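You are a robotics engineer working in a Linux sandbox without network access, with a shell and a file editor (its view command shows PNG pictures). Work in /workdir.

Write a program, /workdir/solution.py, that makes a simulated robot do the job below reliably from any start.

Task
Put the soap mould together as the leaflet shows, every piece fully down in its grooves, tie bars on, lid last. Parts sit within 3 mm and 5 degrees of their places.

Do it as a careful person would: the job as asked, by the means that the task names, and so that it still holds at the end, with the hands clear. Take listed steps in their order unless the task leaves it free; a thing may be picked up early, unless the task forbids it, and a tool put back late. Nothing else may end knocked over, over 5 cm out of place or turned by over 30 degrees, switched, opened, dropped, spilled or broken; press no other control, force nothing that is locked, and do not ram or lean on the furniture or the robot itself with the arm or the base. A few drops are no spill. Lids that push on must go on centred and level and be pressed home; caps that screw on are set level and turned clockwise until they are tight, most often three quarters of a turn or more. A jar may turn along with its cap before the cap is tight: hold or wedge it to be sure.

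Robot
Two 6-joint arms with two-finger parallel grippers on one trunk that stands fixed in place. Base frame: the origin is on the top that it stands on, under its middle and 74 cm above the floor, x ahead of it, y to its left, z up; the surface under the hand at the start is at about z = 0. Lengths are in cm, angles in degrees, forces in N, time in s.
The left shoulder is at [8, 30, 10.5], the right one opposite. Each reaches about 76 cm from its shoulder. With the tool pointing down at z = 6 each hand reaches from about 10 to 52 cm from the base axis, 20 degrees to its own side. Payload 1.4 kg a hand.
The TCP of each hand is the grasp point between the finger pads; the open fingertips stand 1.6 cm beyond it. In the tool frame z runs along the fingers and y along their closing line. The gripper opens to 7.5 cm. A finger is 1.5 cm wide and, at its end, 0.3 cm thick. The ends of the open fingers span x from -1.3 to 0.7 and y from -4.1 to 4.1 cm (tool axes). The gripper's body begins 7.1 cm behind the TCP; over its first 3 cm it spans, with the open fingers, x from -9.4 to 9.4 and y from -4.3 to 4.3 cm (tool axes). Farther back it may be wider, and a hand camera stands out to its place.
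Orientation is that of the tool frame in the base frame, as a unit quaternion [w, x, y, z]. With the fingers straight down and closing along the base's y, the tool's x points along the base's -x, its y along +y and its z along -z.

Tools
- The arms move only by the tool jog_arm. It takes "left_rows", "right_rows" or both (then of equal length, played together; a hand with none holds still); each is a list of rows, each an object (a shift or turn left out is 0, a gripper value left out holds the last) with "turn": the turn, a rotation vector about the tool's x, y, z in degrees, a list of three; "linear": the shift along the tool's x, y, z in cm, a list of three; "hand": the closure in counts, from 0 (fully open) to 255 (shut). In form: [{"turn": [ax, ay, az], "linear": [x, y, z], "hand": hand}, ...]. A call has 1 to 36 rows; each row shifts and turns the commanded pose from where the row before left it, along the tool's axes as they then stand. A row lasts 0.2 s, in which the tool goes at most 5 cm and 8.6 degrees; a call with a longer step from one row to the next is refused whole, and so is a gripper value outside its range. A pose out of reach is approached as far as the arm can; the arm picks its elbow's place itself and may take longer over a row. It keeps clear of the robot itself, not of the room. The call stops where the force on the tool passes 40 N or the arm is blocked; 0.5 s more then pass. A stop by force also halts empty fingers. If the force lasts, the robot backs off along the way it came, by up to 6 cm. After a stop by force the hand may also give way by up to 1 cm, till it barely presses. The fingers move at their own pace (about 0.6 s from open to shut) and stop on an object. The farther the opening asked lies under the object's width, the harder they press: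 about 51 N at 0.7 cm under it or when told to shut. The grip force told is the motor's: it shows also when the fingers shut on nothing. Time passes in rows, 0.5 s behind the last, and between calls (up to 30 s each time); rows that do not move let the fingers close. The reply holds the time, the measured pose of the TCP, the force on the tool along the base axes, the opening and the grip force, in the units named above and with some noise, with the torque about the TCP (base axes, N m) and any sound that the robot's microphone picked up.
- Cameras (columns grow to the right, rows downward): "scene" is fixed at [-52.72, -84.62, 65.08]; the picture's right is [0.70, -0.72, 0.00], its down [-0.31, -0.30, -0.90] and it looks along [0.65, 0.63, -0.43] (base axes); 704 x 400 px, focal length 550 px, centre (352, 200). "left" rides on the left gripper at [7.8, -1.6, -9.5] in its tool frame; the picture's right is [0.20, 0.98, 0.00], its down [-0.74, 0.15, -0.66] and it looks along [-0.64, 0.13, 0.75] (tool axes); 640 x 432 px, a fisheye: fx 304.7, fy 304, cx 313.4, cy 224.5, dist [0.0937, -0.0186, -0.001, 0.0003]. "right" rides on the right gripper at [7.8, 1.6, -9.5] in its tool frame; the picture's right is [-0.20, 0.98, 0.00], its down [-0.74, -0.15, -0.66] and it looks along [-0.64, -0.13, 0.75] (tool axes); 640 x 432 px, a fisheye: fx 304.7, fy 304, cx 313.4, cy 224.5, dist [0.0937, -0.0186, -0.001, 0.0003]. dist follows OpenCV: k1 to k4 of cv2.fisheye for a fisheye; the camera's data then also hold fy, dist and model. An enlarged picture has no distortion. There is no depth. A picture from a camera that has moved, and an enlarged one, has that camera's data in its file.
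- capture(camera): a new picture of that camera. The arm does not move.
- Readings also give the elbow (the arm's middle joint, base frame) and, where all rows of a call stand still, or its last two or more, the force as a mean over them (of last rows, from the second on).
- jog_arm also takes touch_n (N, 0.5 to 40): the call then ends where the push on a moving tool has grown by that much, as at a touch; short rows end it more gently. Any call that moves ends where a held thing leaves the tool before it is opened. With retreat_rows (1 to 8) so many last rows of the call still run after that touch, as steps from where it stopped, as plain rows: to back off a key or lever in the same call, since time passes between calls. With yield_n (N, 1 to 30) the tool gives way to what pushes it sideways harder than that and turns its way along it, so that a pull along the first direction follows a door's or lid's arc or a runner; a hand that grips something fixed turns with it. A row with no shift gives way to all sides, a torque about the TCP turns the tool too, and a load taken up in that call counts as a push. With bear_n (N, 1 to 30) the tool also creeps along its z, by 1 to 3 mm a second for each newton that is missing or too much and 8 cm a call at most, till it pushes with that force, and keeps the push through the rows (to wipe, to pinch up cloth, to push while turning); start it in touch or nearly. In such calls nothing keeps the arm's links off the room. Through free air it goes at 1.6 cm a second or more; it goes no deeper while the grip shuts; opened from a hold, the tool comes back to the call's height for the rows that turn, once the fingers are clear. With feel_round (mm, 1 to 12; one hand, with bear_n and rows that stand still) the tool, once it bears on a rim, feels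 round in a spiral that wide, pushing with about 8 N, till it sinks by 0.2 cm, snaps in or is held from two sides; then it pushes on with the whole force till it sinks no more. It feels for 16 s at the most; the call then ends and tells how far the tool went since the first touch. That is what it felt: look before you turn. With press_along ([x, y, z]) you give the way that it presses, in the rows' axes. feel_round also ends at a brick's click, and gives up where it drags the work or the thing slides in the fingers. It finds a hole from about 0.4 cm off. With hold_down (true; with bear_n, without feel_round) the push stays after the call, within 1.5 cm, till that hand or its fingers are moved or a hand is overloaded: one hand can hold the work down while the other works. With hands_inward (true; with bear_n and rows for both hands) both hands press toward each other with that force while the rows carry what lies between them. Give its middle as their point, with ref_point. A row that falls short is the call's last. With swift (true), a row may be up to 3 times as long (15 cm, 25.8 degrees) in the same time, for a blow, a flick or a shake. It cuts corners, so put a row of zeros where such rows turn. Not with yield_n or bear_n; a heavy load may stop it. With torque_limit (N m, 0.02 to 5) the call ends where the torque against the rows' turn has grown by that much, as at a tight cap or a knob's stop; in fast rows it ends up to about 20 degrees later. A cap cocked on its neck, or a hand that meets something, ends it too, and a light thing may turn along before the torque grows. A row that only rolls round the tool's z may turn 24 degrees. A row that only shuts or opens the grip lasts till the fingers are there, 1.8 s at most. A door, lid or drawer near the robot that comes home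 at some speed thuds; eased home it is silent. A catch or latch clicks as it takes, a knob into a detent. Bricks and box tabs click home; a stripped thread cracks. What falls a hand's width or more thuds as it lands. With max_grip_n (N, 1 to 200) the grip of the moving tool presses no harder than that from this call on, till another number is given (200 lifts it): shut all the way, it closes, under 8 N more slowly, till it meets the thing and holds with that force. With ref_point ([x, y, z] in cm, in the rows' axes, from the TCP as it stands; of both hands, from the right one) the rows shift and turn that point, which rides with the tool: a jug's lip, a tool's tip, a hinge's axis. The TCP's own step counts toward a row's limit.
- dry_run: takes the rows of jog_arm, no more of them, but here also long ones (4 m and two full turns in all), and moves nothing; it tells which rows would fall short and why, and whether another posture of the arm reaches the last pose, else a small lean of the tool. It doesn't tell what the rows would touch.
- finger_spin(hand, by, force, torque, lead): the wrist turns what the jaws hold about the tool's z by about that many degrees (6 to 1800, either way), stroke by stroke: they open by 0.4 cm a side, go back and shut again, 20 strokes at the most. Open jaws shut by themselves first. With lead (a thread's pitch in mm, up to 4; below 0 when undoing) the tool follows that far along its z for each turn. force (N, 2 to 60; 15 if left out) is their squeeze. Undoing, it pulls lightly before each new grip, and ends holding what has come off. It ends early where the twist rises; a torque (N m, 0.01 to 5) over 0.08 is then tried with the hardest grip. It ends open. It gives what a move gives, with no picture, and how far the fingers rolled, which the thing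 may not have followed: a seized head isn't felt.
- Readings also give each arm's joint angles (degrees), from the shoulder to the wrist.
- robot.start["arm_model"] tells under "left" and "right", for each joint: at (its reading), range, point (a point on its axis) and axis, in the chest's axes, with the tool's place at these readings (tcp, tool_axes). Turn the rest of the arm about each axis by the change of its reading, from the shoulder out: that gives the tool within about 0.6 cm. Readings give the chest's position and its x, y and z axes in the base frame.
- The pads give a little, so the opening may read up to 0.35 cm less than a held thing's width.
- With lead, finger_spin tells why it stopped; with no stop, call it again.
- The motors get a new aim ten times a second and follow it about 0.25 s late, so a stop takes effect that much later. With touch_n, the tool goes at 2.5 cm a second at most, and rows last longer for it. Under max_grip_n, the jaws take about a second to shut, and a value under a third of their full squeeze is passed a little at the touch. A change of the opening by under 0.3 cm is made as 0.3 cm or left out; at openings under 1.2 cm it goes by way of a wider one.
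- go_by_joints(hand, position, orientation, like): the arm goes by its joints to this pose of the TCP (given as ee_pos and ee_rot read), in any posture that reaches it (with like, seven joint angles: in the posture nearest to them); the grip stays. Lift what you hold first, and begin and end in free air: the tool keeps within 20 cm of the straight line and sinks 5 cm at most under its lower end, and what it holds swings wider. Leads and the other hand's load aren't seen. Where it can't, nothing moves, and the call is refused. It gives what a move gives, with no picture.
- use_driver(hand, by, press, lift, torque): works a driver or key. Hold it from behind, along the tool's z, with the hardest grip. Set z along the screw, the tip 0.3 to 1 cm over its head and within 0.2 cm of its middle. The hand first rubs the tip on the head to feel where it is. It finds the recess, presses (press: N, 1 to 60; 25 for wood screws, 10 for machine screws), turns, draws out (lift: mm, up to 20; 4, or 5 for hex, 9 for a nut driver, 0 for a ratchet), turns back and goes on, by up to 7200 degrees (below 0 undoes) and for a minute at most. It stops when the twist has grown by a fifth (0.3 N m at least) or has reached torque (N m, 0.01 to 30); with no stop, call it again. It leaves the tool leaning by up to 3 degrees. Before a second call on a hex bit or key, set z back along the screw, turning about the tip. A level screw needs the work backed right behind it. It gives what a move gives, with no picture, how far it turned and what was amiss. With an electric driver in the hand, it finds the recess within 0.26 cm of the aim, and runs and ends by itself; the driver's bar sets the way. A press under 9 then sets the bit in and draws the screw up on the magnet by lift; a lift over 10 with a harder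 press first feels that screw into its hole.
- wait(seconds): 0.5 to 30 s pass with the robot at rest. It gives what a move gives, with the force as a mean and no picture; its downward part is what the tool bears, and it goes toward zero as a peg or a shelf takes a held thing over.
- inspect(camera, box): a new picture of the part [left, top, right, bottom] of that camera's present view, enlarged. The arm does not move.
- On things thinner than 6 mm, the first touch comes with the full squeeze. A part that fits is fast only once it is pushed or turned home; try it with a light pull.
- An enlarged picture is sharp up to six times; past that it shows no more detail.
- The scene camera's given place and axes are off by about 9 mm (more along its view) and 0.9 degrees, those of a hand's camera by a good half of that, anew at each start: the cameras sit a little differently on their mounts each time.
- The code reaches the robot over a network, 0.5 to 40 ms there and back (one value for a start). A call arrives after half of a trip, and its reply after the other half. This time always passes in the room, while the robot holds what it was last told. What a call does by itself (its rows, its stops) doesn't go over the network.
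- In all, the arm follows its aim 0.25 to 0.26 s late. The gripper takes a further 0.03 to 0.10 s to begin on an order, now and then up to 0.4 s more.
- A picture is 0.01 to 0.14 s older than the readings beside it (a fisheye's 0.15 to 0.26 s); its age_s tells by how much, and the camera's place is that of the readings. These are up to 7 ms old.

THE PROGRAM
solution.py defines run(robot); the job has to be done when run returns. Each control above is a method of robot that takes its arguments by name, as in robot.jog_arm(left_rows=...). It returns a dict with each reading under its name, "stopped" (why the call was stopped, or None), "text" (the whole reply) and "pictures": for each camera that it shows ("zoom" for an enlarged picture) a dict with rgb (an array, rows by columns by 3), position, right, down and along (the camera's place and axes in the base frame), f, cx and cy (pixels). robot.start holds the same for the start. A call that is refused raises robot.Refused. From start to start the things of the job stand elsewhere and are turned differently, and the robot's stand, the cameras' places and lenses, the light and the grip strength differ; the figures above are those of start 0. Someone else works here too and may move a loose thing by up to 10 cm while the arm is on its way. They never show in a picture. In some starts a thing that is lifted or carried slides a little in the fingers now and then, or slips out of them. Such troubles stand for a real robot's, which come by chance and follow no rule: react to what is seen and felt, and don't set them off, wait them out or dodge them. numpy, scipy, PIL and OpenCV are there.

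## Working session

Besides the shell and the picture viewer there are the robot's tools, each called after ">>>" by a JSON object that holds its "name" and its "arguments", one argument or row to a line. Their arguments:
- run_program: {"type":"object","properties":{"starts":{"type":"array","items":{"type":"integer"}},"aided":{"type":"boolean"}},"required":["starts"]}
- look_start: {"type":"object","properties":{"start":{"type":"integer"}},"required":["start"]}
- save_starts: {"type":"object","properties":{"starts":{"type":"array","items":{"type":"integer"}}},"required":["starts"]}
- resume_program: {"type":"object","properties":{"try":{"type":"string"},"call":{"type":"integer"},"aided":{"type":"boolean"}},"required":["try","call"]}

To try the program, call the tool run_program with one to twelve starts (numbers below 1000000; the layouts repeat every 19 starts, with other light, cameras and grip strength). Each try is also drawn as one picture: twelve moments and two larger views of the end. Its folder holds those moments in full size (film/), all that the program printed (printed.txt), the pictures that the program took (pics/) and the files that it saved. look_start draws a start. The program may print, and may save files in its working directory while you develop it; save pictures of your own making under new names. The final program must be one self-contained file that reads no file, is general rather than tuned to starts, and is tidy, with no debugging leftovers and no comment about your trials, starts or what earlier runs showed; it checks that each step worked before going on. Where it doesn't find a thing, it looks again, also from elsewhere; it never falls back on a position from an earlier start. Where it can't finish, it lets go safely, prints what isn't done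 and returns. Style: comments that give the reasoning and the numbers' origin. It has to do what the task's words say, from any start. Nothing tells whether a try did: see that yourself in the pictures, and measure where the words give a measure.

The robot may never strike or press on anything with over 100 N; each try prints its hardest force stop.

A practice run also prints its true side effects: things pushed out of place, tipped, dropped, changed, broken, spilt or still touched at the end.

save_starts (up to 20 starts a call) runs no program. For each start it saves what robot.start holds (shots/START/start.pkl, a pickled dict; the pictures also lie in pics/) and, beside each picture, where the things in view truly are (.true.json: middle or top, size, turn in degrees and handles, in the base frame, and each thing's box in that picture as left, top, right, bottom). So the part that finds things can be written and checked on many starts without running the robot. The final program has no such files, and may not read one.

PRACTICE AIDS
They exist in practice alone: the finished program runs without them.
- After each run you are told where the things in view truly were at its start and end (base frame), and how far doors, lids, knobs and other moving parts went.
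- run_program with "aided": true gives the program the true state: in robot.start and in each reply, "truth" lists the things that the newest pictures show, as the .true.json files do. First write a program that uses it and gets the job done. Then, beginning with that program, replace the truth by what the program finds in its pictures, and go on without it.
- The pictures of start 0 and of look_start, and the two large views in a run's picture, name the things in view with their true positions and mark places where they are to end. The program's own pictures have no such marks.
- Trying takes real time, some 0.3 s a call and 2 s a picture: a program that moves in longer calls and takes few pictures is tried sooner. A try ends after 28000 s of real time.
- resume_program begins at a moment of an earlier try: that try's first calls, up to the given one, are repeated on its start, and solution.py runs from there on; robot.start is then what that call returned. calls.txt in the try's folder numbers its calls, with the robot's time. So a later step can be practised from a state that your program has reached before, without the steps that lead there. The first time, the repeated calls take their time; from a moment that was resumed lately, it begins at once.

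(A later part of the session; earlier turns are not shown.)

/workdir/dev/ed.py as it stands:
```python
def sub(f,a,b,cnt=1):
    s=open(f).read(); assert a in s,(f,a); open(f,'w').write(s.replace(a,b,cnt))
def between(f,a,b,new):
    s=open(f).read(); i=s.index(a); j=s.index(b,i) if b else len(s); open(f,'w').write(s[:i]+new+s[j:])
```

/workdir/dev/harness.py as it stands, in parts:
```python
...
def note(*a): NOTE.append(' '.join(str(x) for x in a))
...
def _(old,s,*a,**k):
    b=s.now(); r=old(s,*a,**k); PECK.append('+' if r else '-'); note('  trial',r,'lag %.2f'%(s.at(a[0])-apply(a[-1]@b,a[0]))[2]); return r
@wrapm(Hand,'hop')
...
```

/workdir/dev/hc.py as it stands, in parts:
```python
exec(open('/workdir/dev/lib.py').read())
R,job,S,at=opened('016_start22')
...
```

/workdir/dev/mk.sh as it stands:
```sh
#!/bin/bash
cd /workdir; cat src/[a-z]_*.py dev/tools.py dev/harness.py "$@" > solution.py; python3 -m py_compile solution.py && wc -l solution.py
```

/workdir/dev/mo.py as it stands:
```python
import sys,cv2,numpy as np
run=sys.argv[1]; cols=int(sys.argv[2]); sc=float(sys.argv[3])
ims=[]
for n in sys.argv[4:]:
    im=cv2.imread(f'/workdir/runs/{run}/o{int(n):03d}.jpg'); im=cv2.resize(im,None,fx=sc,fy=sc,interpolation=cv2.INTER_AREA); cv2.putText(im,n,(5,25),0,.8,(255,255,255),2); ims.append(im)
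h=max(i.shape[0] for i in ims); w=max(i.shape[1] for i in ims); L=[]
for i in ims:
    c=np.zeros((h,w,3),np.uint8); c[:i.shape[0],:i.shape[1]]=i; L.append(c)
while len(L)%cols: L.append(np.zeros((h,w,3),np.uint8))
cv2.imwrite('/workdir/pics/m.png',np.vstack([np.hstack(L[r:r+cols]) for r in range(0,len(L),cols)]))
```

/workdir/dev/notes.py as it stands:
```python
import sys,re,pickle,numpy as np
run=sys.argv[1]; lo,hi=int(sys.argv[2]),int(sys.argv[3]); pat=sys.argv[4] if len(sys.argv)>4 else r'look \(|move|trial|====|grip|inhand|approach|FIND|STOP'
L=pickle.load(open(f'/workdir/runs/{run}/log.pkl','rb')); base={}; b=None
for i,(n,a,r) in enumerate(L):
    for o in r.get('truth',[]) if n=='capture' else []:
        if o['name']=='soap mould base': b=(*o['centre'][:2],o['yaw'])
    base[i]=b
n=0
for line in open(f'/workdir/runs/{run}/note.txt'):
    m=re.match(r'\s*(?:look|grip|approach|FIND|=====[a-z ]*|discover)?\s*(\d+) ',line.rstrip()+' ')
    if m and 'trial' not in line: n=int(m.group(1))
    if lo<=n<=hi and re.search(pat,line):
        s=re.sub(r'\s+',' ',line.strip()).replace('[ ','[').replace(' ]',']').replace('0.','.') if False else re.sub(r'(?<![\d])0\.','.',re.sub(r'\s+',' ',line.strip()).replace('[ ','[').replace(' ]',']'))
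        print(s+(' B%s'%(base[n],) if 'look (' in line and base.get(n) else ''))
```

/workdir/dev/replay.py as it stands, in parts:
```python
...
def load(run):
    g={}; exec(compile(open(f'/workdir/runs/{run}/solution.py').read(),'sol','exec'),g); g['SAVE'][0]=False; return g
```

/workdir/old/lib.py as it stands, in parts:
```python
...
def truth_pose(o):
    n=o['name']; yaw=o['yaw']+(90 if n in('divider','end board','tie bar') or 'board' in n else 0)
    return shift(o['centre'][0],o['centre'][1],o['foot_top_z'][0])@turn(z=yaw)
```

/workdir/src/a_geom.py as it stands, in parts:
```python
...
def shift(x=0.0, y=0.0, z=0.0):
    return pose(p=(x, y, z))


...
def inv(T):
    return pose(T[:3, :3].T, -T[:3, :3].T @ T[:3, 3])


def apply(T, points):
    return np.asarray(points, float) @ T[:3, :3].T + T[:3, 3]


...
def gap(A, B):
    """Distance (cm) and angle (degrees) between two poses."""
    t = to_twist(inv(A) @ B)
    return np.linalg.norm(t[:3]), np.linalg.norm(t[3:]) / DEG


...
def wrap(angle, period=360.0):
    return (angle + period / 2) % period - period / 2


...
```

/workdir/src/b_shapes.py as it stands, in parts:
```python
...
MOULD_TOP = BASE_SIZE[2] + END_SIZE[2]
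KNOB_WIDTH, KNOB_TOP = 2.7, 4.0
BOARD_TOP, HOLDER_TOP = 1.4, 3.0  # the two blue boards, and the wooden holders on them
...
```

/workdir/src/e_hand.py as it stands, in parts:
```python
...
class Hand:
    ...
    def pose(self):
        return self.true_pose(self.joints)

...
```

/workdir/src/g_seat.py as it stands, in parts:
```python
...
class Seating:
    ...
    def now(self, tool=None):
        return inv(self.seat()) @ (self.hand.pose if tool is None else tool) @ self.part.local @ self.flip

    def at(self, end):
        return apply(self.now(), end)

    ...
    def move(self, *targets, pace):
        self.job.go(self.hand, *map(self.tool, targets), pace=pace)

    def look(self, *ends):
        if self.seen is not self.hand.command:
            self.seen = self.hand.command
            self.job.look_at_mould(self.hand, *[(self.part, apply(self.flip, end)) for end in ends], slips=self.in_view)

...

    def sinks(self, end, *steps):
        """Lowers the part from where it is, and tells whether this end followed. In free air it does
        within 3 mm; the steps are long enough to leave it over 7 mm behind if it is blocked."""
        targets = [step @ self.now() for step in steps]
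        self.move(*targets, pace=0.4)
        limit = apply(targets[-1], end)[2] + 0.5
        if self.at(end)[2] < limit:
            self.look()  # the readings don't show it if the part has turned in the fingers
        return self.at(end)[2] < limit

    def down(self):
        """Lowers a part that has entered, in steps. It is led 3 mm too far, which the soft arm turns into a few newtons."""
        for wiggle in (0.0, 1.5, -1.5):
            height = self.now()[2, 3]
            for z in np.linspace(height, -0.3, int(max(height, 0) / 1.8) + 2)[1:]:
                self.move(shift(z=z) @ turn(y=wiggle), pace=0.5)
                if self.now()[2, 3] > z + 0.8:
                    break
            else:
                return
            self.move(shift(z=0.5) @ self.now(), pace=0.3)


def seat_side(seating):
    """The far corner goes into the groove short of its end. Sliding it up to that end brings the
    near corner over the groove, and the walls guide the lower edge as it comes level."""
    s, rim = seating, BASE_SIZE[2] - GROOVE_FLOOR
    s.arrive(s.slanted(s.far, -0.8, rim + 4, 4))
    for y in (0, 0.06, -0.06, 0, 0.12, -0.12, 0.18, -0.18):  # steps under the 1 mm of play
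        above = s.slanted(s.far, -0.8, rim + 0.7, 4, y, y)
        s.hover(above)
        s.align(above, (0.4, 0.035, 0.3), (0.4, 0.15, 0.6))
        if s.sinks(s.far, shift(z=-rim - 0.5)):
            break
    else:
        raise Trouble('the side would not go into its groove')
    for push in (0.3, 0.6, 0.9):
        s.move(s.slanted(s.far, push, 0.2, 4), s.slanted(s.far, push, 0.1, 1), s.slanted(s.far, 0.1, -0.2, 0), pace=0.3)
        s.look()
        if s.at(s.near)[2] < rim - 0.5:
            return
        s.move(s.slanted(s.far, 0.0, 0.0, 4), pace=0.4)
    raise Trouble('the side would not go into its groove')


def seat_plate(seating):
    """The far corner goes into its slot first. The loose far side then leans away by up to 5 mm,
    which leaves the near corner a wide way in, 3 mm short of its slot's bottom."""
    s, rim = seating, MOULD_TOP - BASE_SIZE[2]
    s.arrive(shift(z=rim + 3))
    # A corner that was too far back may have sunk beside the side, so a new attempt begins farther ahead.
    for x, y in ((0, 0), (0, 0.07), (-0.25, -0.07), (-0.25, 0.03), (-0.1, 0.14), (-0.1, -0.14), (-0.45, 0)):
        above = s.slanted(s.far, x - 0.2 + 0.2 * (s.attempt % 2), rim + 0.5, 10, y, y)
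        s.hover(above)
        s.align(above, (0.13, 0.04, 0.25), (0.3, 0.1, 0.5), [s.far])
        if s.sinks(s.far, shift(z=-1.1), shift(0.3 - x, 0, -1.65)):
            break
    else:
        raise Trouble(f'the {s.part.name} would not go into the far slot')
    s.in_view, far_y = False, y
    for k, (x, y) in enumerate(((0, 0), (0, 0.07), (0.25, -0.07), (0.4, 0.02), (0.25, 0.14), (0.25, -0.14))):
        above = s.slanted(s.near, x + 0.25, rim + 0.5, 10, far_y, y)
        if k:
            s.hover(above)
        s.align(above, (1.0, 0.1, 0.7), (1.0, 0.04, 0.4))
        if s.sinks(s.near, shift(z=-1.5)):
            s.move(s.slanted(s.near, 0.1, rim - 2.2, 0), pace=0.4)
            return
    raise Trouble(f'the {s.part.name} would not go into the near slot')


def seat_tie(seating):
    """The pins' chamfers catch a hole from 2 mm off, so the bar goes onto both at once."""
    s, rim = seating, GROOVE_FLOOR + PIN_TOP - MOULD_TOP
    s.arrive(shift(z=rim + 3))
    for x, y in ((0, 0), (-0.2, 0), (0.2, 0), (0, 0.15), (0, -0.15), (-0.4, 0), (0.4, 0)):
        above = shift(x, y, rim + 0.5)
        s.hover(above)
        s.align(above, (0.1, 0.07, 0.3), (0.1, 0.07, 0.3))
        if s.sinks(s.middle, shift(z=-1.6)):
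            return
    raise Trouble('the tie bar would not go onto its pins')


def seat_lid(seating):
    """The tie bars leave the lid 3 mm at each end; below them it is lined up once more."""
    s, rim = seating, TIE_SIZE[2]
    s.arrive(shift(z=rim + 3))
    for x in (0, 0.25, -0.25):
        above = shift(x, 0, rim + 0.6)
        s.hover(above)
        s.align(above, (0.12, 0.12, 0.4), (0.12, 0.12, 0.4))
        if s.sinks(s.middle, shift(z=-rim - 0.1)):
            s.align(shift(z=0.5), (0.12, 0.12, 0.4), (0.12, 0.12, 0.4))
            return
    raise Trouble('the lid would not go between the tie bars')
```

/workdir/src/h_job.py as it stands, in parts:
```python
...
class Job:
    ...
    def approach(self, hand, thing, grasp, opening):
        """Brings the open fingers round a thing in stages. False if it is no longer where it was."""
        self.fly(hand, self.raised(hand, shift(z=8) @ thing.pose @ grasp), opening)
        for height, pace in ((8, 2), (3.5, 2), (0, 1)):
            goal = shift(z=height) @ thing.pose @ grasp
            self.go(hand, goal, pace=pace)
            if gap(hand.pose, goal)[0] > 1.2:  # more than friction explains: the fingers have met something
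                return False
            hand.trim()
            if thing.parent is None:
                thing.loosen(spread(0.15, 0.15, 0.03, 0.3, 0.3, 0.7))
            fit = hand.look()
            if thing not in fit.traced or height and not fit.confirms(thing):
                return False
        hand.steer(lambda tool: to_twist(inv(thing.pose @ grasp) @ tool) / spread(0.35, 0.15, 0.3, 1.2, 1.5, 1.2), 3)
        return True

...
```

```bash
cd /workdir; cat > /tmp/p.py <<'E'
import sys; sys.path.insert(0,'/workdir/dev')
from ed import *
sub('src/b_shapes.py','KNOB_WIDTH, KNOB_TOP = 2.7, 4.0','KNOB_WIDTH, KNOB_TOP = 3.0, 4.0')
between('src/g_seat.py','    def sinks(','    def down(','''    def sinks(self, end, rim, *steps):
        """Lowers the part from where it is, and tells whether this end got 5 mm under the rim.
        Friction alone may hold it back by 7 mm, so an end that is half way there is led farther."""
        targets = [step @ self.now() for step in steps]
        for path in (targets, [shift(z=-0.5) @ targets[-1]]):
            self.move(*path, pace=0.4)
            if self.at(end)[2] < rim - 0.2:
                self.look()  # the readings don't show it if the part has turned in the fingers
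            if not rim - 0.5 < self.at(end)[2] < rim - 0.2:
                break
        return self.at(end)[2] < rim - 0.5

''')
sub('src/g_seat.py','s.sinks(s.far, shift(z=-rim - 0.5))','s.sinks(s.far, rim, shift(z=-rim - 0.5))')
sub('src/g_seat.py','s.sinks(s.far, shift(z=-1.1)','s.sinks(s.far, rim, shift(z=-1.1)')
sub('src/g_seat.py','s.sinks(s.near, shift','s.sinks(s.near, rim, shift')
sub('src/g_seat.py','s.sinks(s.middle, shift(z=-1.6))','s.sinks(s.middle, rim, shift(z=-1.6))')
sub('src/g_seat.py','s.sinks(s.middle, shift(z=-rim - 0.1))','s.sinks(s.middle, rim, shift(z=-rim - 0.1))')
sub('src/h_job.py','''            if gap(hand.pose, goal)[0] > 1.2:  # more than friction explains: the fingers have met something''','''            if hand.pose[2, 3] > goal[2, 3] + 1.2:  # more than friction explains: the fingers have met something''')
sub('dev/harness.py',"""note('  trial',r,'lag %.2f'%(s.at(a[0])-apply(a[-1]@b,a[0]))[2])""","""note('  trial',r,'depth %.2f'%(a[1]-s.at(a[0])[2]))""")
E
python3 /tmp/p.py; dev/mk.sh
```

```text
1690 solution.py
```

>>> {"name": "run_program", "arguments": {
  "starts": [0,2,4,6],
  "aided": true
}}

```text
start 0: the program ran to its end; ended at 590 s after 515 calls; force stops 0; side effects: none; picture: runs/020_start0/film.png
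truly, at the start (base frame, cm): soap mould base middle [33.1, 6.2, 1.3], turned 141.0 degrees; grooved side middle [34.9, 52.3, 6.0], turned 1.0 degrees; grooved side middle [35.0, 46.8, 6.0], turned -179.0 degrees; mould lid middle [35.2, 36.5, 3.4], turned 1.0 degrees; end board middle [50.5, -21.5, 4.4], turned 0.0 degrees; end board middle [45.9, -21.5, 4.4], turned 0.0 degrees; divider middle [41.3, -21.5, 4.2], turned 0.0 degrees; divider middle [36.7, -21.5, 4.2], turned 0.0 degrees; divider middle [32.1, -21.5, 4.2], turned 0.0 degrees; divider middle [27.5, -21.5, 4.2], turned 0.0 degrees; divider middle [22.9, -21.5, 4.2], turned 0.0 degrees; tie bar middle [19.4, -37.0, 2.2], turned -121.0 degrees; tie bar middle [25.5, -29.8, 2.2], turned -95.0 degrees; soap mould dividers board middle [36.5, -26.5, 1.5], turned -90.0 degrees; soap mould sides board middle [35.1, 42.3, 1.5], turned -89.0 degrees; leaflet middle [64.5, 7.0, 13.3], turned -90.0 degrees
truly, at the end (base frame, cm): soap mould base middle [30.1, 5.8, 1.3], turned 151.0 degrees; grooved side middle [32.5, 10.1, 5.8], turned -29.0 degrees; grooved side middle [27.7, 1.5, 5.8], turned 151.0 degrees; mould lid middle [35.2, 36.5, 3.4], turned 1.0 degrees; end board middle [41.9, -0.7, 5.6], turned -29.0 degrees; end board middle [18.3, 12.4, 5.6], turned -30.0 degrees; divider middle [37.9, 1.6, 5.4], turned -30.0 degrees; divider middle [34.0, 3.7, 5.4], turned -30.0 degrees; divider middle [30.1, 5.8, 5.4], turned -30.0 degrees; divider middle [26.3, 7.9, 5.4], turned -30.0 degrees; divider middle [22.4, 10.1, 5.4], turned -30.0 degrees; tie bar middle [19.4, -37.0, 2.2], turned -121.0 degrees; tie bar middle [16.8, 13.2, 9.4], turned -30.0 degrees; soap mould sides board middle [35.1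, 42.3, 1.5], turned -89.0 degrees; soap mould dividers board middle [36.5, -26.5, 1.5], turned -90.0 degrees; leaflet middle [64.5, 7.0, 13.3], turned -90.0 degrees
FIND 499 tie bar
515     def _(old,s,hand,thing,*a,**k): print('FIND',hand.robot.n,thing.name); note('FIND',hand.robot.n,thing.name); return old(s,hand,thing,*a,**k)
                                                                                                                        ~~~^^^^^^^^^^^^^^^^^^^^^
  File "solution.py", line 1284, in find_again
    raise Trouble(f'the {thing.name} was not found')
<run_path>.Trouble: the tie bar was not found

B(28,6,-29) s+41 s+43 e++38 e++50 d++46 d++72 d++51 d++45 d++50 t+24

start 2: the program ran to its end; ended at 539 s after 432 calls; force stops 0; side effects: none; picture: runs/020_start2/film.png
truly, at the start (base frame, cm): soap mould base middle [32.5, 2.8, 1.3], turned 157.0 degrees; grooved side middle [34.3, 46.0, 6.0], turned 3.0 degrees; grooved side middle [34.6, 40.6, 6.0], turned -177.0 degrees; mould lid middle [35.2, 30.3, 3.4], turned 3.0 degrees; end board middle [50.5, -26.5, 4.4], turned 0.0 degrees; end board middle [45.9, -26.5, 4.4], turned 0.0 degrees; divider middle [41.3, -26.5, 4.2], turned 0.0 degrees; divider middle [36.7, -26.5, 4.2], turned 0.0 degrees; divider middle [32.1, -26.5, 4.2], turned 0.0 degrees; divider middle [27.5, -26.5, 4.2], turned 0.0 degrees; divider middle [22.9, -26.5, 4.2], turned 0.0 degrees; tie bar middle [22.1, -41.6, 2.2], turned -13.0 degrees; tie bar middle [55.9, -32.4, 1.1], turned 91.0 degrees; soap mould dividers board middle [36.5, -31.5, 1.5], turned -90.0 degrees; soap mould sides board middle [34.9, 36.1, 1.5], turned -87.0 degrees; leaflet middle [64.5, 2.0, 13.3], turned -90.0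 degrees
truly, at the end (base frame, cm): soap mould base middle [29.8, 3.1, 1.3], turned 147.0 degrees; grooved side middle [32.6, 7.2, 5.8], turned -33.0 degrees; grooved side middle [27.1, -1.1, 5.8], turned 147.0 degrees; mould lid middle [35.2, 30.3, 3.4], turned 3.0 degrees; end board middle [41.2, -4.3, 5.6], turned -33.0 degrees; end board middle [18.5, 10.5, 5.6], turned -34.0 degrees; divider middle [37.2, -1.7, 5.4], turned -34.0 degrees; divider middle [33.6, 0.7, 5.4], turned -34.0 degrees; divider middle [29.9, 3.1, 5.4], turned -34.0 degrees; divider middle [26.2, 5.5, 5.4], turned -34.0 degrees; divider middle [22.5, 7.9, 5.4], turned -34.0 degrees; tie bar middle [17.1, 11.5, 9.4], turned 147.0 degrees; tie bar middle [55.9, -32.4, 1.1], turned 91.0 degrees; soap mould dividers board middle [36.5, -31.5, 1.5], turned -90.0 degrees; soap mould sides board middle [34.9, 36.1, 1.5], turned -87.0 degrees
SLID 417 tie bar [ 0.01  0.03 -0.48 -0.11 -0.01 -0.59]
FIND 430 tie bar
432     return self.best_grasp(self.right, tie, grasps, TIE_SIZE[1] + 2, places)
           ~~~~~~~~~~~~~~~^^^^^^^^^^^^^^^^^^^^^^^^^^^^^^^^^^^^^^^^^^^^^^^^^^
  File "solution.py", line 1394, in best_grasp
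    raise Trouble(f'the {part.name} lies where the hand cannot take it')
<run_path>.Trouble: the tie bar lies where the hand cannot take it

B(28,2,-33) s+35 s+26 e+--+58 e++52 d++35 d++39 d++42 d++35 d++45 t+25

start 4: the program ran to its end; ended at 643 s after 530 calls; force stops 0; side effects: none; picture: runs/020_start4/film.png
truly, at the start (base frame, cm): soap mould base middle [30.3, 7.3, 1.3], turned -172.0 degrees; grooved side middle [40.7, 49.6, 6.0], turned -7.0 degrees; grooved side middle [40.1, 44.2, 6.0], turned 173.0 degrees; mould lid middle [38.9, 33.9, 3.4], turned -7.0 degrees; end board middle [50.5, -26.5, 4.4], turned 0.0 degrees; end board middle [45.9, -26.5, 4.4], turned 0.0 degrees; divider middle [41.3, -26.5, 4.2], turned 0.0 degrees; divider middle [36.7, -26.5, 4.2], turned 0.0 degrees; divider middle [32.1, -26.5, 4.2], turned 0.0 degrees; divider middle [27.5, -26.5, 4.2], turned 0.0 degrees; divider middle [22.9, -26.5, 4.2], turned 0.0 degrees; tie bar middle [24.7, -36.0, 2.2], turned 103.0 degrees; tie bar middle [21.4, -42.3, 2.2], turned 95.0 degrees; soap mould dividers board middle [36.5, -31.5, 1.5], turned -90.0 degrees; soap mould sides board middle [39.6, 39.7, 1.5], turned -97.0 degrees; leaflet middle [64.5, 2.0, 13.3], turned -90.0 degrees
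truly, at the end (base frame, cm): soap mould base middle [28.5, 6.0, 1.3], turned 147.0 degrees; grooved side middle [31.2, 10.1, 5.8], turned -33.0 degrees; grooved side middle [25.8, 1.8, 5.8], turned 147.0 degrees; mould lid middle [28.7, 5.9, 10.2], turned -33.0 degrees; divider middle [35.9, 1.2, 5.4], turned -34.0 degrees; tie bar middle [41.3, -2.5, 9.4], turned 147.0 degrees; soap mould sides board middle [39.6, 39.7, 1.5], turned -96.0 degrees; soap mould dividers board middle [36.5, -31.5, 1.5], turned -90.0 degrees
SLID 509 lid [-0.94 -0.02  0.11  2.96  0.2   0.86]
SLID 515 lid [ 0.57 -0.1  -0.09 -1.77 -1.28 -0.52]
B(28,5,-34) s+31 s+33 e++48 e++59 d++41 d++42 d++46 d++47 d++35 t+27 t+24 l+48

start 6: the program ran to its end; ended at 537 s after 452 calls; force stops 0; side effects: none; picture: runs/020_start6/film.png
truly, at the start (base frame, cm): soap mould base middle [30.6, 1.1, 1.3], turned -4.0 degrees; grooved side middle [40.4, 55.0, 6.0], turned -6.0 degrees; grooved side middle [39.8, 49.5, 6.0], turned 174.0 degrees; mould lid middle [35.8, 34.0, 3.4], turned -34.0 degrees; end board middle [50.9, -22.4, 4.4], turned 0.0 degrees; end board middle [46.3, -22.3, 4.4], turned 0.0 degrees; divider middle [41.7, -22.3, 4.2], turned 0.0 degrees; divider middle [37.1, -22.3, 4.2], turned 0.0 degrees; divider middle [32.5, -22.2, 4.2], turned 0.0 degrees; divider middle [27.9, -22.2, 4.2], turned 0.0 degrees; divider middle [23.3, -22.1, 4.2], turned 0.0 degrees; tie bar middle [33.3, -36.2, 2.2], turned -20.0 degrees; tie bar middle [50.2, -40.3, 0.8], turned -85.0 degrees; soap mould dividers board middle [36.8, -27.3, 1.5], turned -90.0 degrees; soap mould sides board middle [39.3, 45.0, 1.5], turned -96.0 degrees; leaflet middle [64.5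, 7.0, 13.3], turned -90.0 degrees
truly, at the end (base frame, cm): soap mould base middle [28.1, 4.9, 1.3], turned -35.0 degrees; grooved side middle [31.1, 8.9, 5.8], turned -35.0 degrees; grooved side middle [25.2, 0.9, 5.8], turned 145.0 degrees; mould lid middle [35.8, 34.0, 3.4], turned -34.0 degrees; end board middle [39.2, -2.9, 5.6], turned -36.0 degrees; end board middle [17.1, 12.7, 5.6], turned -36.0 degrees; divider middle [35.3, -0.2, 5.4], turned -36.0 degrees; divider middle [31.8, 2.4, 5.4], turned -36.0 degrees; divider middle [28.1, 4.9, 5.4], turned -36.0 degrees; divider middle [24.5, 7.4, 5.4], turned -36.0 degrees; divider middle [21.0, 10.1, 5.4], turned -36.0 degrees; tie bar middle [15.7, 13.8, 9.4], turned -36.0 degrees; tie bar middle [50.2, -40.3, 0.8], turned -85.0 degrees; soap mould sides board middle [39.3, 45.0, 1.5], turned -96.0 degrees
SLID 435 tie bar [ 0.02 -0.01 -1.04 -0.34 -0.98 -0.28]
452     return self.best_grasp(self.right, tie, grasps, TIE_SIZE[1] + 2, places)
           ~~~~~~~~~~~~~~~^^^^^^^^^^^^^^^^^^^^^^^^^^^^^^^^^^^^^^^^^^^^^^^^^^
  File "solution.py", line 1394, in best_grasp
    raise Trouble(f'the {part.name} lies where the hand cannot take it')
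<run_path>.Trouble: the tie bar lies where the hand cannot take it

B(27,5,-35) s+32 s+31 e++34 e++38 d++41 d++62 d++56 d++58 d++31 t+29
```

View /workdir/runs/020_start4/film.png

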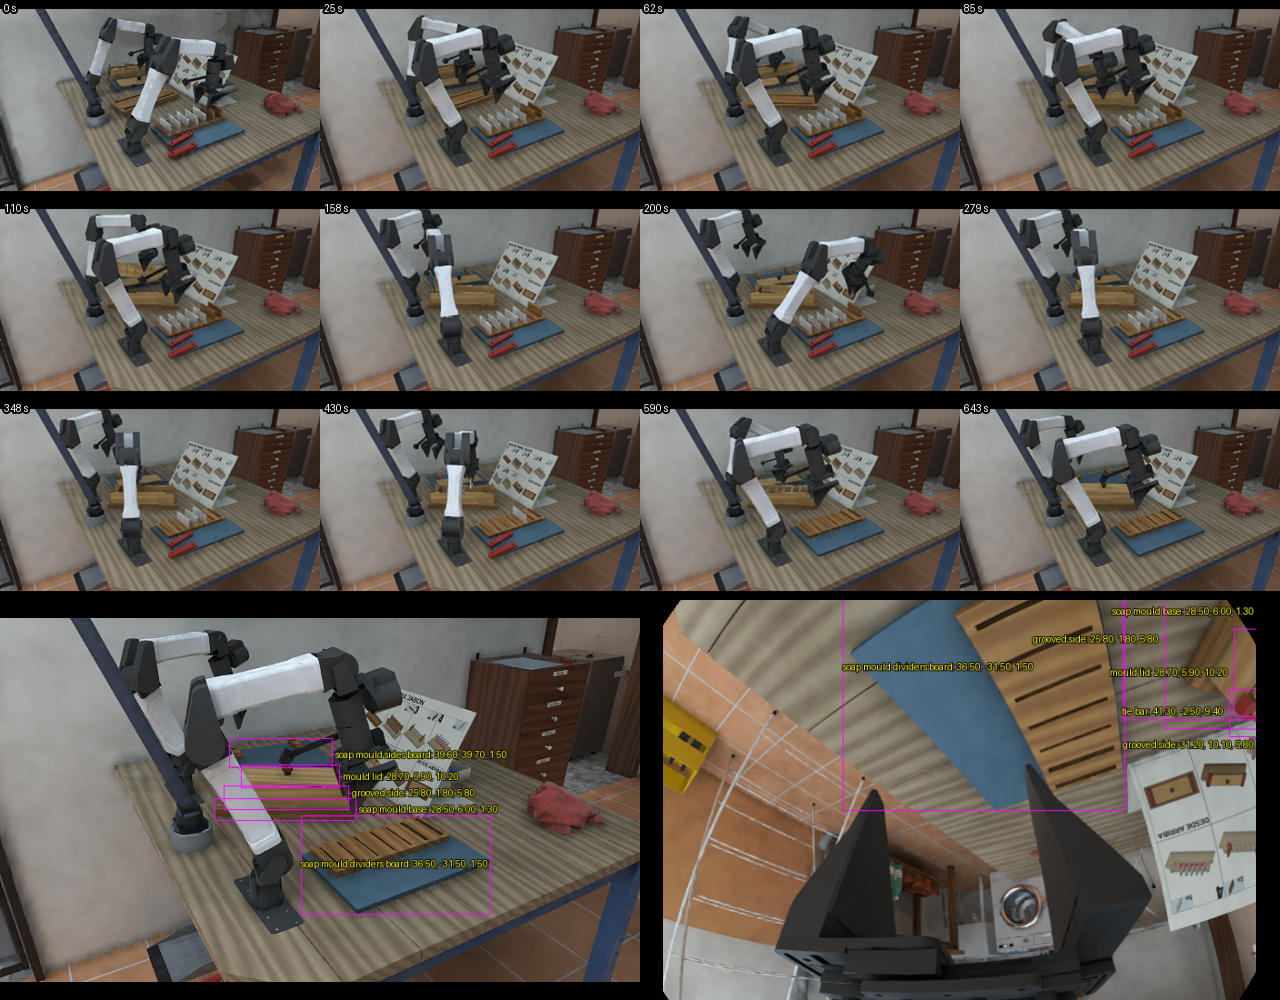

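```bash
cd /workdir; python3 dev/notes.py 020_start4 482 530 | cut -c1-170; grep -E "discover .* tie" runs/020_start[026]/note.txt; python3 dev/notes.py 020_start0 495 530 'look|approach|FIND' | cut -c1-120
```

```text
approach 491 lid True [-.28 .15 .16 .35 .62 -.24] grasp [. . 3.] 130
grip 492 (0,) 2.88 58.0
498 look (-.35 -.36) far [-.41 -.49 2.93] near [-.39 -.43 3.96] roll -.8 F [1.1 -.7 -.3] tilt [-.7 -.8] ERR [.16 .12 .44] tilt 2/2 B(28.5, 6.0, 147.0)
500 look (.11 .10) far [-.01 .07 2.45] near [-.01 .01 2.36] roll .2 F [.6 -.9 -.6] tilt [-.7 -1.2] ERR [.07 .09 .41] tilt 1/0 B(28.5, 6.0, 147.0)
501 move far [-.12 .11 .76] near [-.12 .02 .7] roll .3 F [.8 -.9 -1.1] tilt [-.7 -1.2]
inhand [-.03 .22 .13 .73 1.32 -.71] w 2.88
502 look (.11 .02) far [-.09 .17 .6] near [-.08 .33 1.23] roll .8 F [.8 -.9 -1.1] tilt [-.7 -1.2] ERR [.18 .24 .61] tilt 2/2 B(28.5, 6.0, 147.0)
trial True depth .58
504 look (-.01 .16) far [-.29 -.05 .85] near [-.29 .07 .88] roll 1.4 F [2.1 -1.3 2.2] tilt [-.7 -.9] ERR [-.15 .29 .67] tilt 1/1 B(28.5, 6.0, 147.0)
inhand [-.94 -.02 .11 2.96 .2 .86] w 2.88
509 look (.09 -.02) far [-.79 .28 .99] near [-.78 -.36 .74] roll 2.6 F [2.4 -.6 2.9] tilt [-.8 .1] ERR [-.96 .12 .67] tilt 1/3 B(28.5, 6.0, 147.0)
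inhand [.57 -.1 -.09 -1.77 -1.28 -.52] w 2.88
515 look (.01 -.06) far [-.02 -.53 .64] near [-.02 -.18 .63] roll -2.8 F [-5.2 .9 9.4] tilt [-.8 .1] ERR [-.29 .16 .53] tilt 4/3 B(28.5, 6.0, 147.0)
521 look (-.11 -.11) far [-. -.27 .42] near [-. -.19 .43] roll -1.6 F [-6.8 .6 8.6] tilt [-.8 1.] ERR [-.3 .1 .53] tilt 2/2 B(28.5, 6.0, 147.0)
525 move far [-.01 -.03 .39] near [-.01 -.12 .45] roll -1.2 F [-2.8 1. 11.6] tilt [-.8 1.]
grip 527 (5.88,) 5.9 1.7
===== clearing the left hand 529
runs/020_start0/note.txt:  discover 11 tie bar True [ 23.14 -30.03   1.71] -5 [ 0.01 -0.01  1.  ]
runs/020_start0/note.txt:  discover 11 tie bar True [ 17.39 -37.58   1.01] -31 [-0.01 -0.15  0.99]
runs/020_start0/note.txt:  discover 503 tie bar False
runs/020_start0/note.txt:  discover 505 tie bar False
runs/020_start0/note.txt:  discover 507 tie bar False
runs/020_start0/note.txt:  discover 509 tie bar False
runs/020_start0/note.txt:  discover 511 tie bar False
runs/020_start0/note.txt:  discover 513 tie bar False
runs/020_start0/note.txt:  discover 515 tie bar False
runs/020_start2/note.txt:  discover 11 tie bar True [ 19.97 -42.41   1.49] 78 [0.06 0.   1.  ]
runs/020_start2/note.txt:  discover 11 tie bar False
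runs/020_start2/note.txt:  discover 13 tie bar False
runs/020_start2/note.txt:  discover 432 tie bar True [ 52.65 -34.56   0.55] 88 [-0.02  0.2   0.98]
runs/020_start6/note.txt:  discover 13 tie bar True [ 33.52 -35.63   1.39] 71 [-0.   -0.01  1.  ]
runs/020_start6/note.txt:  discover 13 tie bar True [ 49.97 -39.33   0.33] 5 [-0.02  0.01  1.  ]
look 495 right .87 786 inn [.04 .04 -.05 -.07 -.03 .05] chi 2.5
look 498 right .85 211 inn [.19 -.04 -.01 -.12 -.28 .02] chi 3.1
approach 499 tie bar False [-1.74 .06 -5.42 .04 .58 .29] grasp [. . 2.1] 180
FIND 499 tie bar
look 503 right .82 131 inn [.09 -.03 -.04 -.31 -.16 -.2] chi 2.6
look 505 right .82 489 inn [.02 -.02 .08 -.02 .05 .13] chi 3.3
look 507 right .84 86 inn [.08 .01 .02 -.04 -.3 -.03] chi 1.8
look 509 right .88 811 inn [-.03 .03 .11 .08 -. .1] chi 2.8
look 511 right .81 524 inn [.07 -.06 .05 -.08 .03 .07] chi 2.5
look 513 right .90 934 inn [-.07 .03 -.01 -.05 -. .04] chi 2.7 ['rack']
look 515 right .91 992 inn [. .11 .11 -. -. -.1] chi 3.3
def _(old,s,hand,thing,*a,**k): print('FIND',hand.robot.n,thing.name); note('FIND',hand.robot.n,thing.name); return old(
```

```bash
cd /workdir; python3 dev/mo.py 020_start0 3 0.55 498 503 505 507 509 511; ls runs/020_start0/o49*
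```

```text
runs/020_start0/o490.jpg
runs/020_start0/o495.jpg
runs/020_start0/o498.jpg
```

View /workdir/pics/m.png

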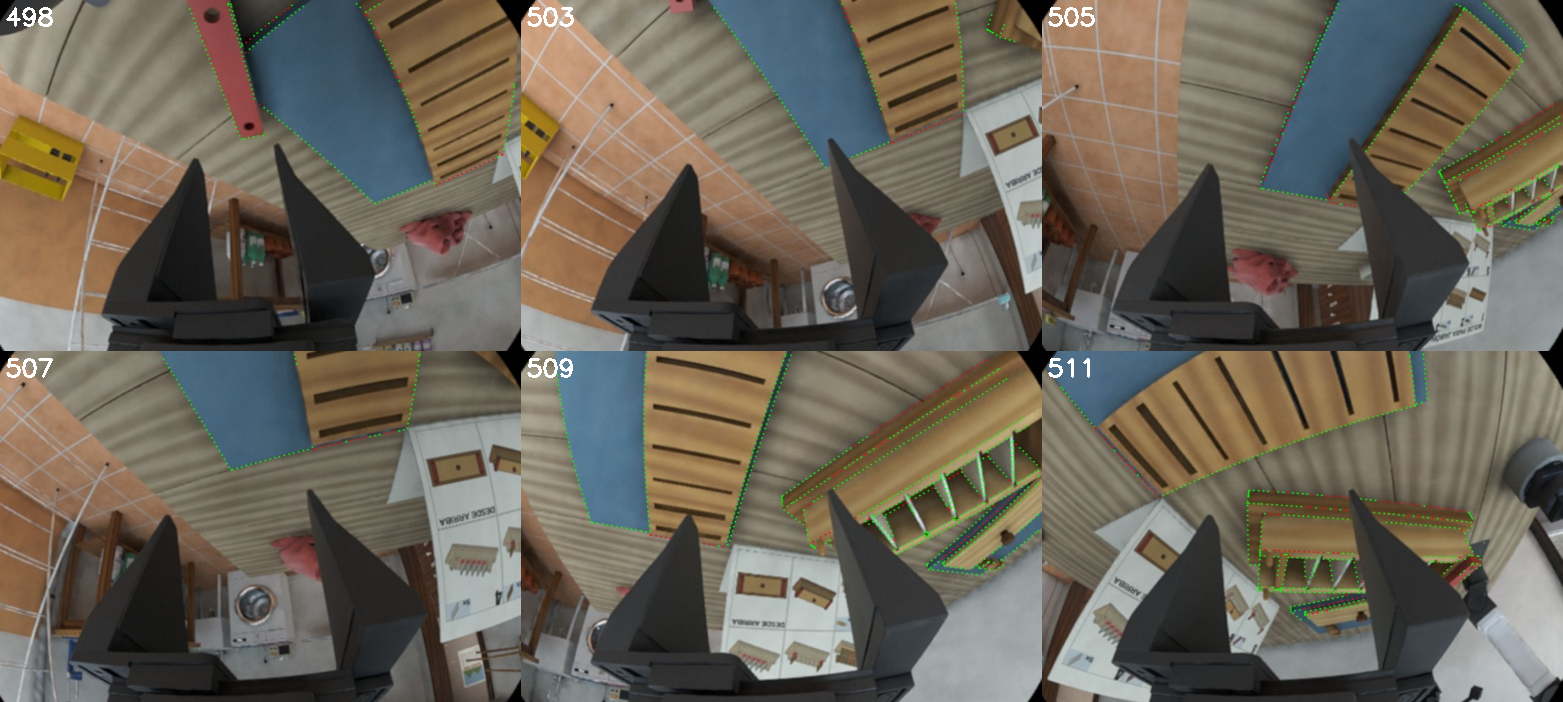

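```bash
cd /workdir; python3 - <<'E'
import pickle,numpy as np
L=pickle.load(open('/workdir/runs/020_start0/log.pkl','rb'))
for i in (497,499):
    n,a,r=L[i]
    print(i,n,r['text'][:900].replace('\n',' | '))
print(L[0][2]['arm_model']['right'])
E
grep -l dry_run dev/*.py; cat dev/reach.py | head -30
```

```text
497 jog_arm clock: 563.9 | left_ee_pos: [23.8, 37.29, 21.36] | left_ee_rot: [0.196, -0.183, 0.963, 0.036] | left_wrist_force: [0.5, -1.0, -0.5] | left_torque: [0.0, -0.01, 0.03] | left_width: 7.46 | left_finger_force: 0.1 | left_joint angles: [-22.4, -24.5, 0.0, 103.2, 78.3, 89.5, -0.9] | left_elbow: [-2.29, 26.6, 34.49] | right_ee_pos: [19.25, -36.98, 11.52] | right_ee_rot: [0.156, 0.29, 0.943, -0.051] | right_wrist_force: [0.3, -0.3, 0.9] | right_torque: [-0.02, 0.03, 0.03] | right_width: 4.1 | right_finger_force: 0.0 | right_joint angles: [-26.8, -36.0, 0.0, 131.1, 66.3, 92.6, 6.9] | right_elbow: [-6.11, -23.9, 31.89] | right joints allow a turn about the tool's z of: [120.0, -130.0] | chest position: [0.0, 0.0, 10.49] | chest axes: [[1.0, 0.0, 0.0], [0.0, 1.0, 0.0], [0.0, 0.0, 1.0]]
499 jog_arm clock: 565.0 | left_ee_pos: [23.8, 37.3, 21.36] | left_ee_rot: [0.196, -0.183, 0.963, 0.036] | left_wrist_force: [0.2, 0.5, -0.5] | left_torque: [-0.01, 0.02, 0.02] | left_width: 7.46 | left_finger_force: 0.0 | left_joint angles: [-22.5, -24.5, 0.0, 103.2, 78.3, 89.5, -0.9] | left_elbow: [-2.29, 26.6, 34.49] | right_ee_pos: [19.39, -37.08, 9.27] | right_ee_rot: [0.157, 0.29, 0.943, -0.048] | right_wrist_force: [0.6, -0.6, 1.5] | right_torque: [0.03, 0.03, 0.0] | right_width: 4.1 | right_finger_force: 0.1 | right_joint angles: [-27.4, -36.3, 0.0, 136.2, 61.3, 92.2, 6.5] | right_elbow: [-6.09, -23.69, 31.8] | right hand out of reach, approached as far as the arm can: row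 2 (row 2: the arm would meet the robot's body; short by 0.7 cm and 0.0 degrees) | right joints allow a turn about the tool's z of: [110.0, 0.0] | chest position: [0.0, 0.0, 10.49] | chest axes: [[1.0, 0.0, 0.0], [0.0, 1.0, 0.0], [0.0, 0.0, 1.0]]
{'at': [0.47, 26.2, 0.0, 73.54, 81.85, 89.74, 0.66], 'range': [[-148.0, 173.0], [-88.0, 118.0], [0.0, 0.0], [2.0, 175.0], [-88.0, 88.0], [2.0, 178.0], [-118.0, 118.0]], 'point': [[6.0, -30.0, -4.09], [8.0, -29.98, 0.0], [8.0, -29.98, 0.0], [19.66, -29.89, 23.69], [44.82, -29.68, 25.46], [48.56, -29.65, 17.95], [44.51, -29.67, 14.53]], 'axis': [[0.0, 0.0, 1.0], [-0.0081, 1.0, 0.0], [0.0, 0.0, 0.0], [-0.0081, 1.0, 0.0], [-0.0081, 1.0, 0.0], [-0.9996, -0.0081, 0.0278], [-0.0279, 0.0042, -0.9996]], 'slides': [False, False, False, False, False, False, False], 'tcp': [39.75, -29.6, 1.56], 'tool_axes': [[-0.9996, 0.0033, 0.0279], [0.0034, 1.0, 0.0041], [-0.0279, 0.0042, -0.9996]]}
dev/e5.py
from lib import *
def aimed(l): return turn(y=180-l)
for n in range(19):
    st=pickle.load(open(f'../shots/{n}/start.pkl','rb')); T={}
    for f in glob.glob(f'../shots/{n}/pics/*.true.json'):
        for o in json.load(open(f))['things']: T[(o['name'],tuple(o['centre']))]=o
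    e=[o for o in T.values() if o['name']=='end board']
    if not e: continue
    o=max(e,key=lambda o:o['centre'][0]); P=truth_pose(o); w=World(); h=Hand(w,Fake(st),'right'); out=[]
    for z in (4.0,5.9):
      row=[]
      for lean in (0,20,35,50):
        best=99
        for flip in (0,180):
          for tilt in np.arange(0,20,1.0):
            G=P@turn(z=flip)@shift(z=z); s=np.sign(G[0,1]); G=G@turn(x=s*tilt)@aimed(lean)
            if h.solve(G)[1]<.02: best=min(best,tilt); break
        row.append(int(best))
      out.append(row)
    print(n,o['centre'],o['yaw'],out)
```

```bash
cd /workdir; cat > dev/lay.py <<'E'
from lib import *
def truth_things(n):
    T={}
    for f in glob.glob(f'/workdir/shots/{n}/pics/*.true.json'):
        for o in json.load(open(f))['things']: T[(o['name'],tuple(o['centre']))]=o
    return list(T.values())
if __name__=='__main__':
  for n in range(19):
    T=truth_things(n); R=[o for o in T if 'dividers board' in o['name']][0]; P=truth_pose(R)
    S=[o for o in T if 'sides board' in o['name']]
    print(n,'rack',R['centre'][:2],end=' ')
    for o in T:
        if o['name']=='tie bar': print('| tie',o['centre'],'in rack',apply(inv(P),o['centre'])[:2].round(1),int(wrap(o['yaw']+90,180)),'tilt',o['tilt'],end=' ')
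    for o in T:
        if o['name']=='mould lid' and S: print('| lid',apply(inv(truth_pose(S[0])),o['centre']).round(1),int(wrap(o['yaw']-S[0]['yaw']-90,180)),o['tilt'],end=' ')
    print()
E
cd dev; python3 lay.py
```

```text
0 rack [36.5, -26.5] | tie [19.4, -37.0, 2.2] in rack [-17.1 -10.5] -31 tilt 0 | tie [25.5, -29.8, 2.2] in rack [-11.   -3.3] -5 tilt 0 | lid [-0.  -5.8  3.4] 0 0 
1 rack [36.5, -27.5] | tie [33.4, -36.3, 2.2] in rack [-3.6 -8.6] -63 tilt 0 | tie [51.5, -36.2, 2.2] in rack [14.5 -9.5] 51 tilt 0 | lid [ 0.1 -5.8  3.4] 0 0 
2 rack [36.5, -31.5] | tie [22.1, -41.6, 2.2] in rack [-14.4 -10.1] 77 tilt 0 | tie [55.9, -32.4, 1.1] in rack [19.4 -0.9] 1 tilt 90 | lid [-0.  -5.8  3.4] 0 0 
3 rack [36.1, -26.0] | tie [26.2, -38.3, 2.0] in rack [-10.1 -12.1] -49 tilt 13 | tie [42.1, -35.5, 2.2] in rack [ 5.8 -9.6] -30 tilt 0 | lid [-1.3 -6.5  3.4] -9 0 
4 rack [36.5, -31.5] | tie [24.7, -36.0, 2.2] in rack [-11.8  -4.5] 13 tilt 0 | tie [21.4, -42.3, 2.2] in rack [-15.1 -10.8] 5 tilt 0 | lid [ 0.  -5.8  3.4] 0 0 
5 rack [36.5, -36.5] | tie [29.6, -50.7, 0.8] in rack [ -6.9 -14.2] 0 tilt 180 | tie [43.0, -46.0, 2.2] in rack [ 6.5 -9.5] 86 tilt 0 | lid [ 0.  -5.9  3.4] 0 0 
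6 rack [36.8, -27.3] | tie [33.3, -36.2, 2.2] in rack [-3.5 -8.9] 70 tilt 0 | tie [50.2, -40.3, 0.8] in rack [ 13.4 -13. ] 5 tilt 0 | lid [ -2.3 -11.3   3.4] -28 0 
7 rack [36.5, -26.5] | tie [21.1, -36.7, 2.2] in rack [-15.4 -10.2] -8 tilt 0 | tie [36.7, -34.7, 2.2] in rack [ 0.2 -8.2] 35 tilt 0 | lid [ 0.  -5.8  3.4] 0 0 
8 rack [36.5, -26.5] | tie [40.1, -36.8, 2.2] in rack [  3.6 -10.3] 2 tilt 0 | tie [20.4, -34.0, 2.2] in rack [-16.1  -7.5] 30 tilt 0 | lid [ -2.  -14.6   3.2] -33 7 
9 rack [36.5, -36.5] | tie [28.6, -47.0, 2.2] in rack [ -7.9 -10.5] 10 tilt 0 | tie [53.3, -47.5, 2.2] in rack [ 16.8 -11. ] -1 tilt 0 | lid [-0.2 -8.1  3.4] 0 0 
10 rack [36.5, -31.5] | tie [15.4, -36.9, 0.8] in rack [-21.1  -5.4] -88 tilt 180 | tie [39.9, -41.8, 2.2] in rack [  3.4 -10.3] -68 tilt 0 | lid [ -1.8 -12.4   3.4] 58 0 
11 rack [36.5, -26.5] | tie [43.7, -31.0, 2.2] in rack [ 7.2 -4.5] 12 tilt 0 | tie [37.3, -36.8, 2.2] in rack [  0.8 -10.3] 2 tilt 0 | lid [  2.3 -14.6   3. ] -7 11 
12 rack [35.4, -24.1] | tie [20.3, -31.4, 2.2] in rack [-14.4  -8.6] -86 tilt 0 | tie [51.0, -31.9, 2.2] in rack [16.2 -6.4] 15 tilt 0 | lid [ 0.1 -5.8  3.4] 0 0 
13 rack [38.1, -26.9] | tie [34.5, -38.1, 2.2] in rack [ -3.4 -11.3] 12 tilt 0 | tie [50.4, -30.6, 2.2] in rack [12.4 -3.5] 4 tilt 0 | lid [  1.6 -14.5   3.2] 28 7 
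14 rack [36.5, -26.5] | tie [22.7, -36.7, 2.2] in rack [-13.8 -10.2] 31 tilt 0 | tie [51.0, -37.3, 2.2] in rack [ 14.5 -10.8] 63 tilt 0 | lid [ 0.  -5.8  3.4] 0 0 
15 rack [36.6, -22.5] | tie [20.5, -31.3, 2.2] in rack [-16.3  -8.5] -53 tilt 0 | tie [52.9, -30.0, 2.2] in rack [16.2 -7.8] -49 tilt 0 | lid [-0.  -5.8  3.4] 0 0 
16 rack [37.7, -37.5] | tie [23.9, -42.2, 2.2] in rack [-13.6  -5.2] 20 tilt 0 | tie [50.5, -45.4, 2.2] in rack [13.1 -7.4] -85 tilt 0 | lid [-0.  -5.8  3.4] 0 0 
17 rack [33.9, -23.8] | tie [18.9, -31.8, 2.2] in rack [-14.6  -8.8] 54 tilt 0 | tie [47.4, -31.3, 2.2] in rack [13.9 -6.8] -45 tilt 0 | lid [-0.  -5.8  3.4] 0 0 
18 rack [36.5, -36.5] | tie [48.3, -45.5, 2.2] in rack [11.8 -9. ] 59 tilt 0 | lid [ 0.1 -5.9  3.4] 0 0 
```

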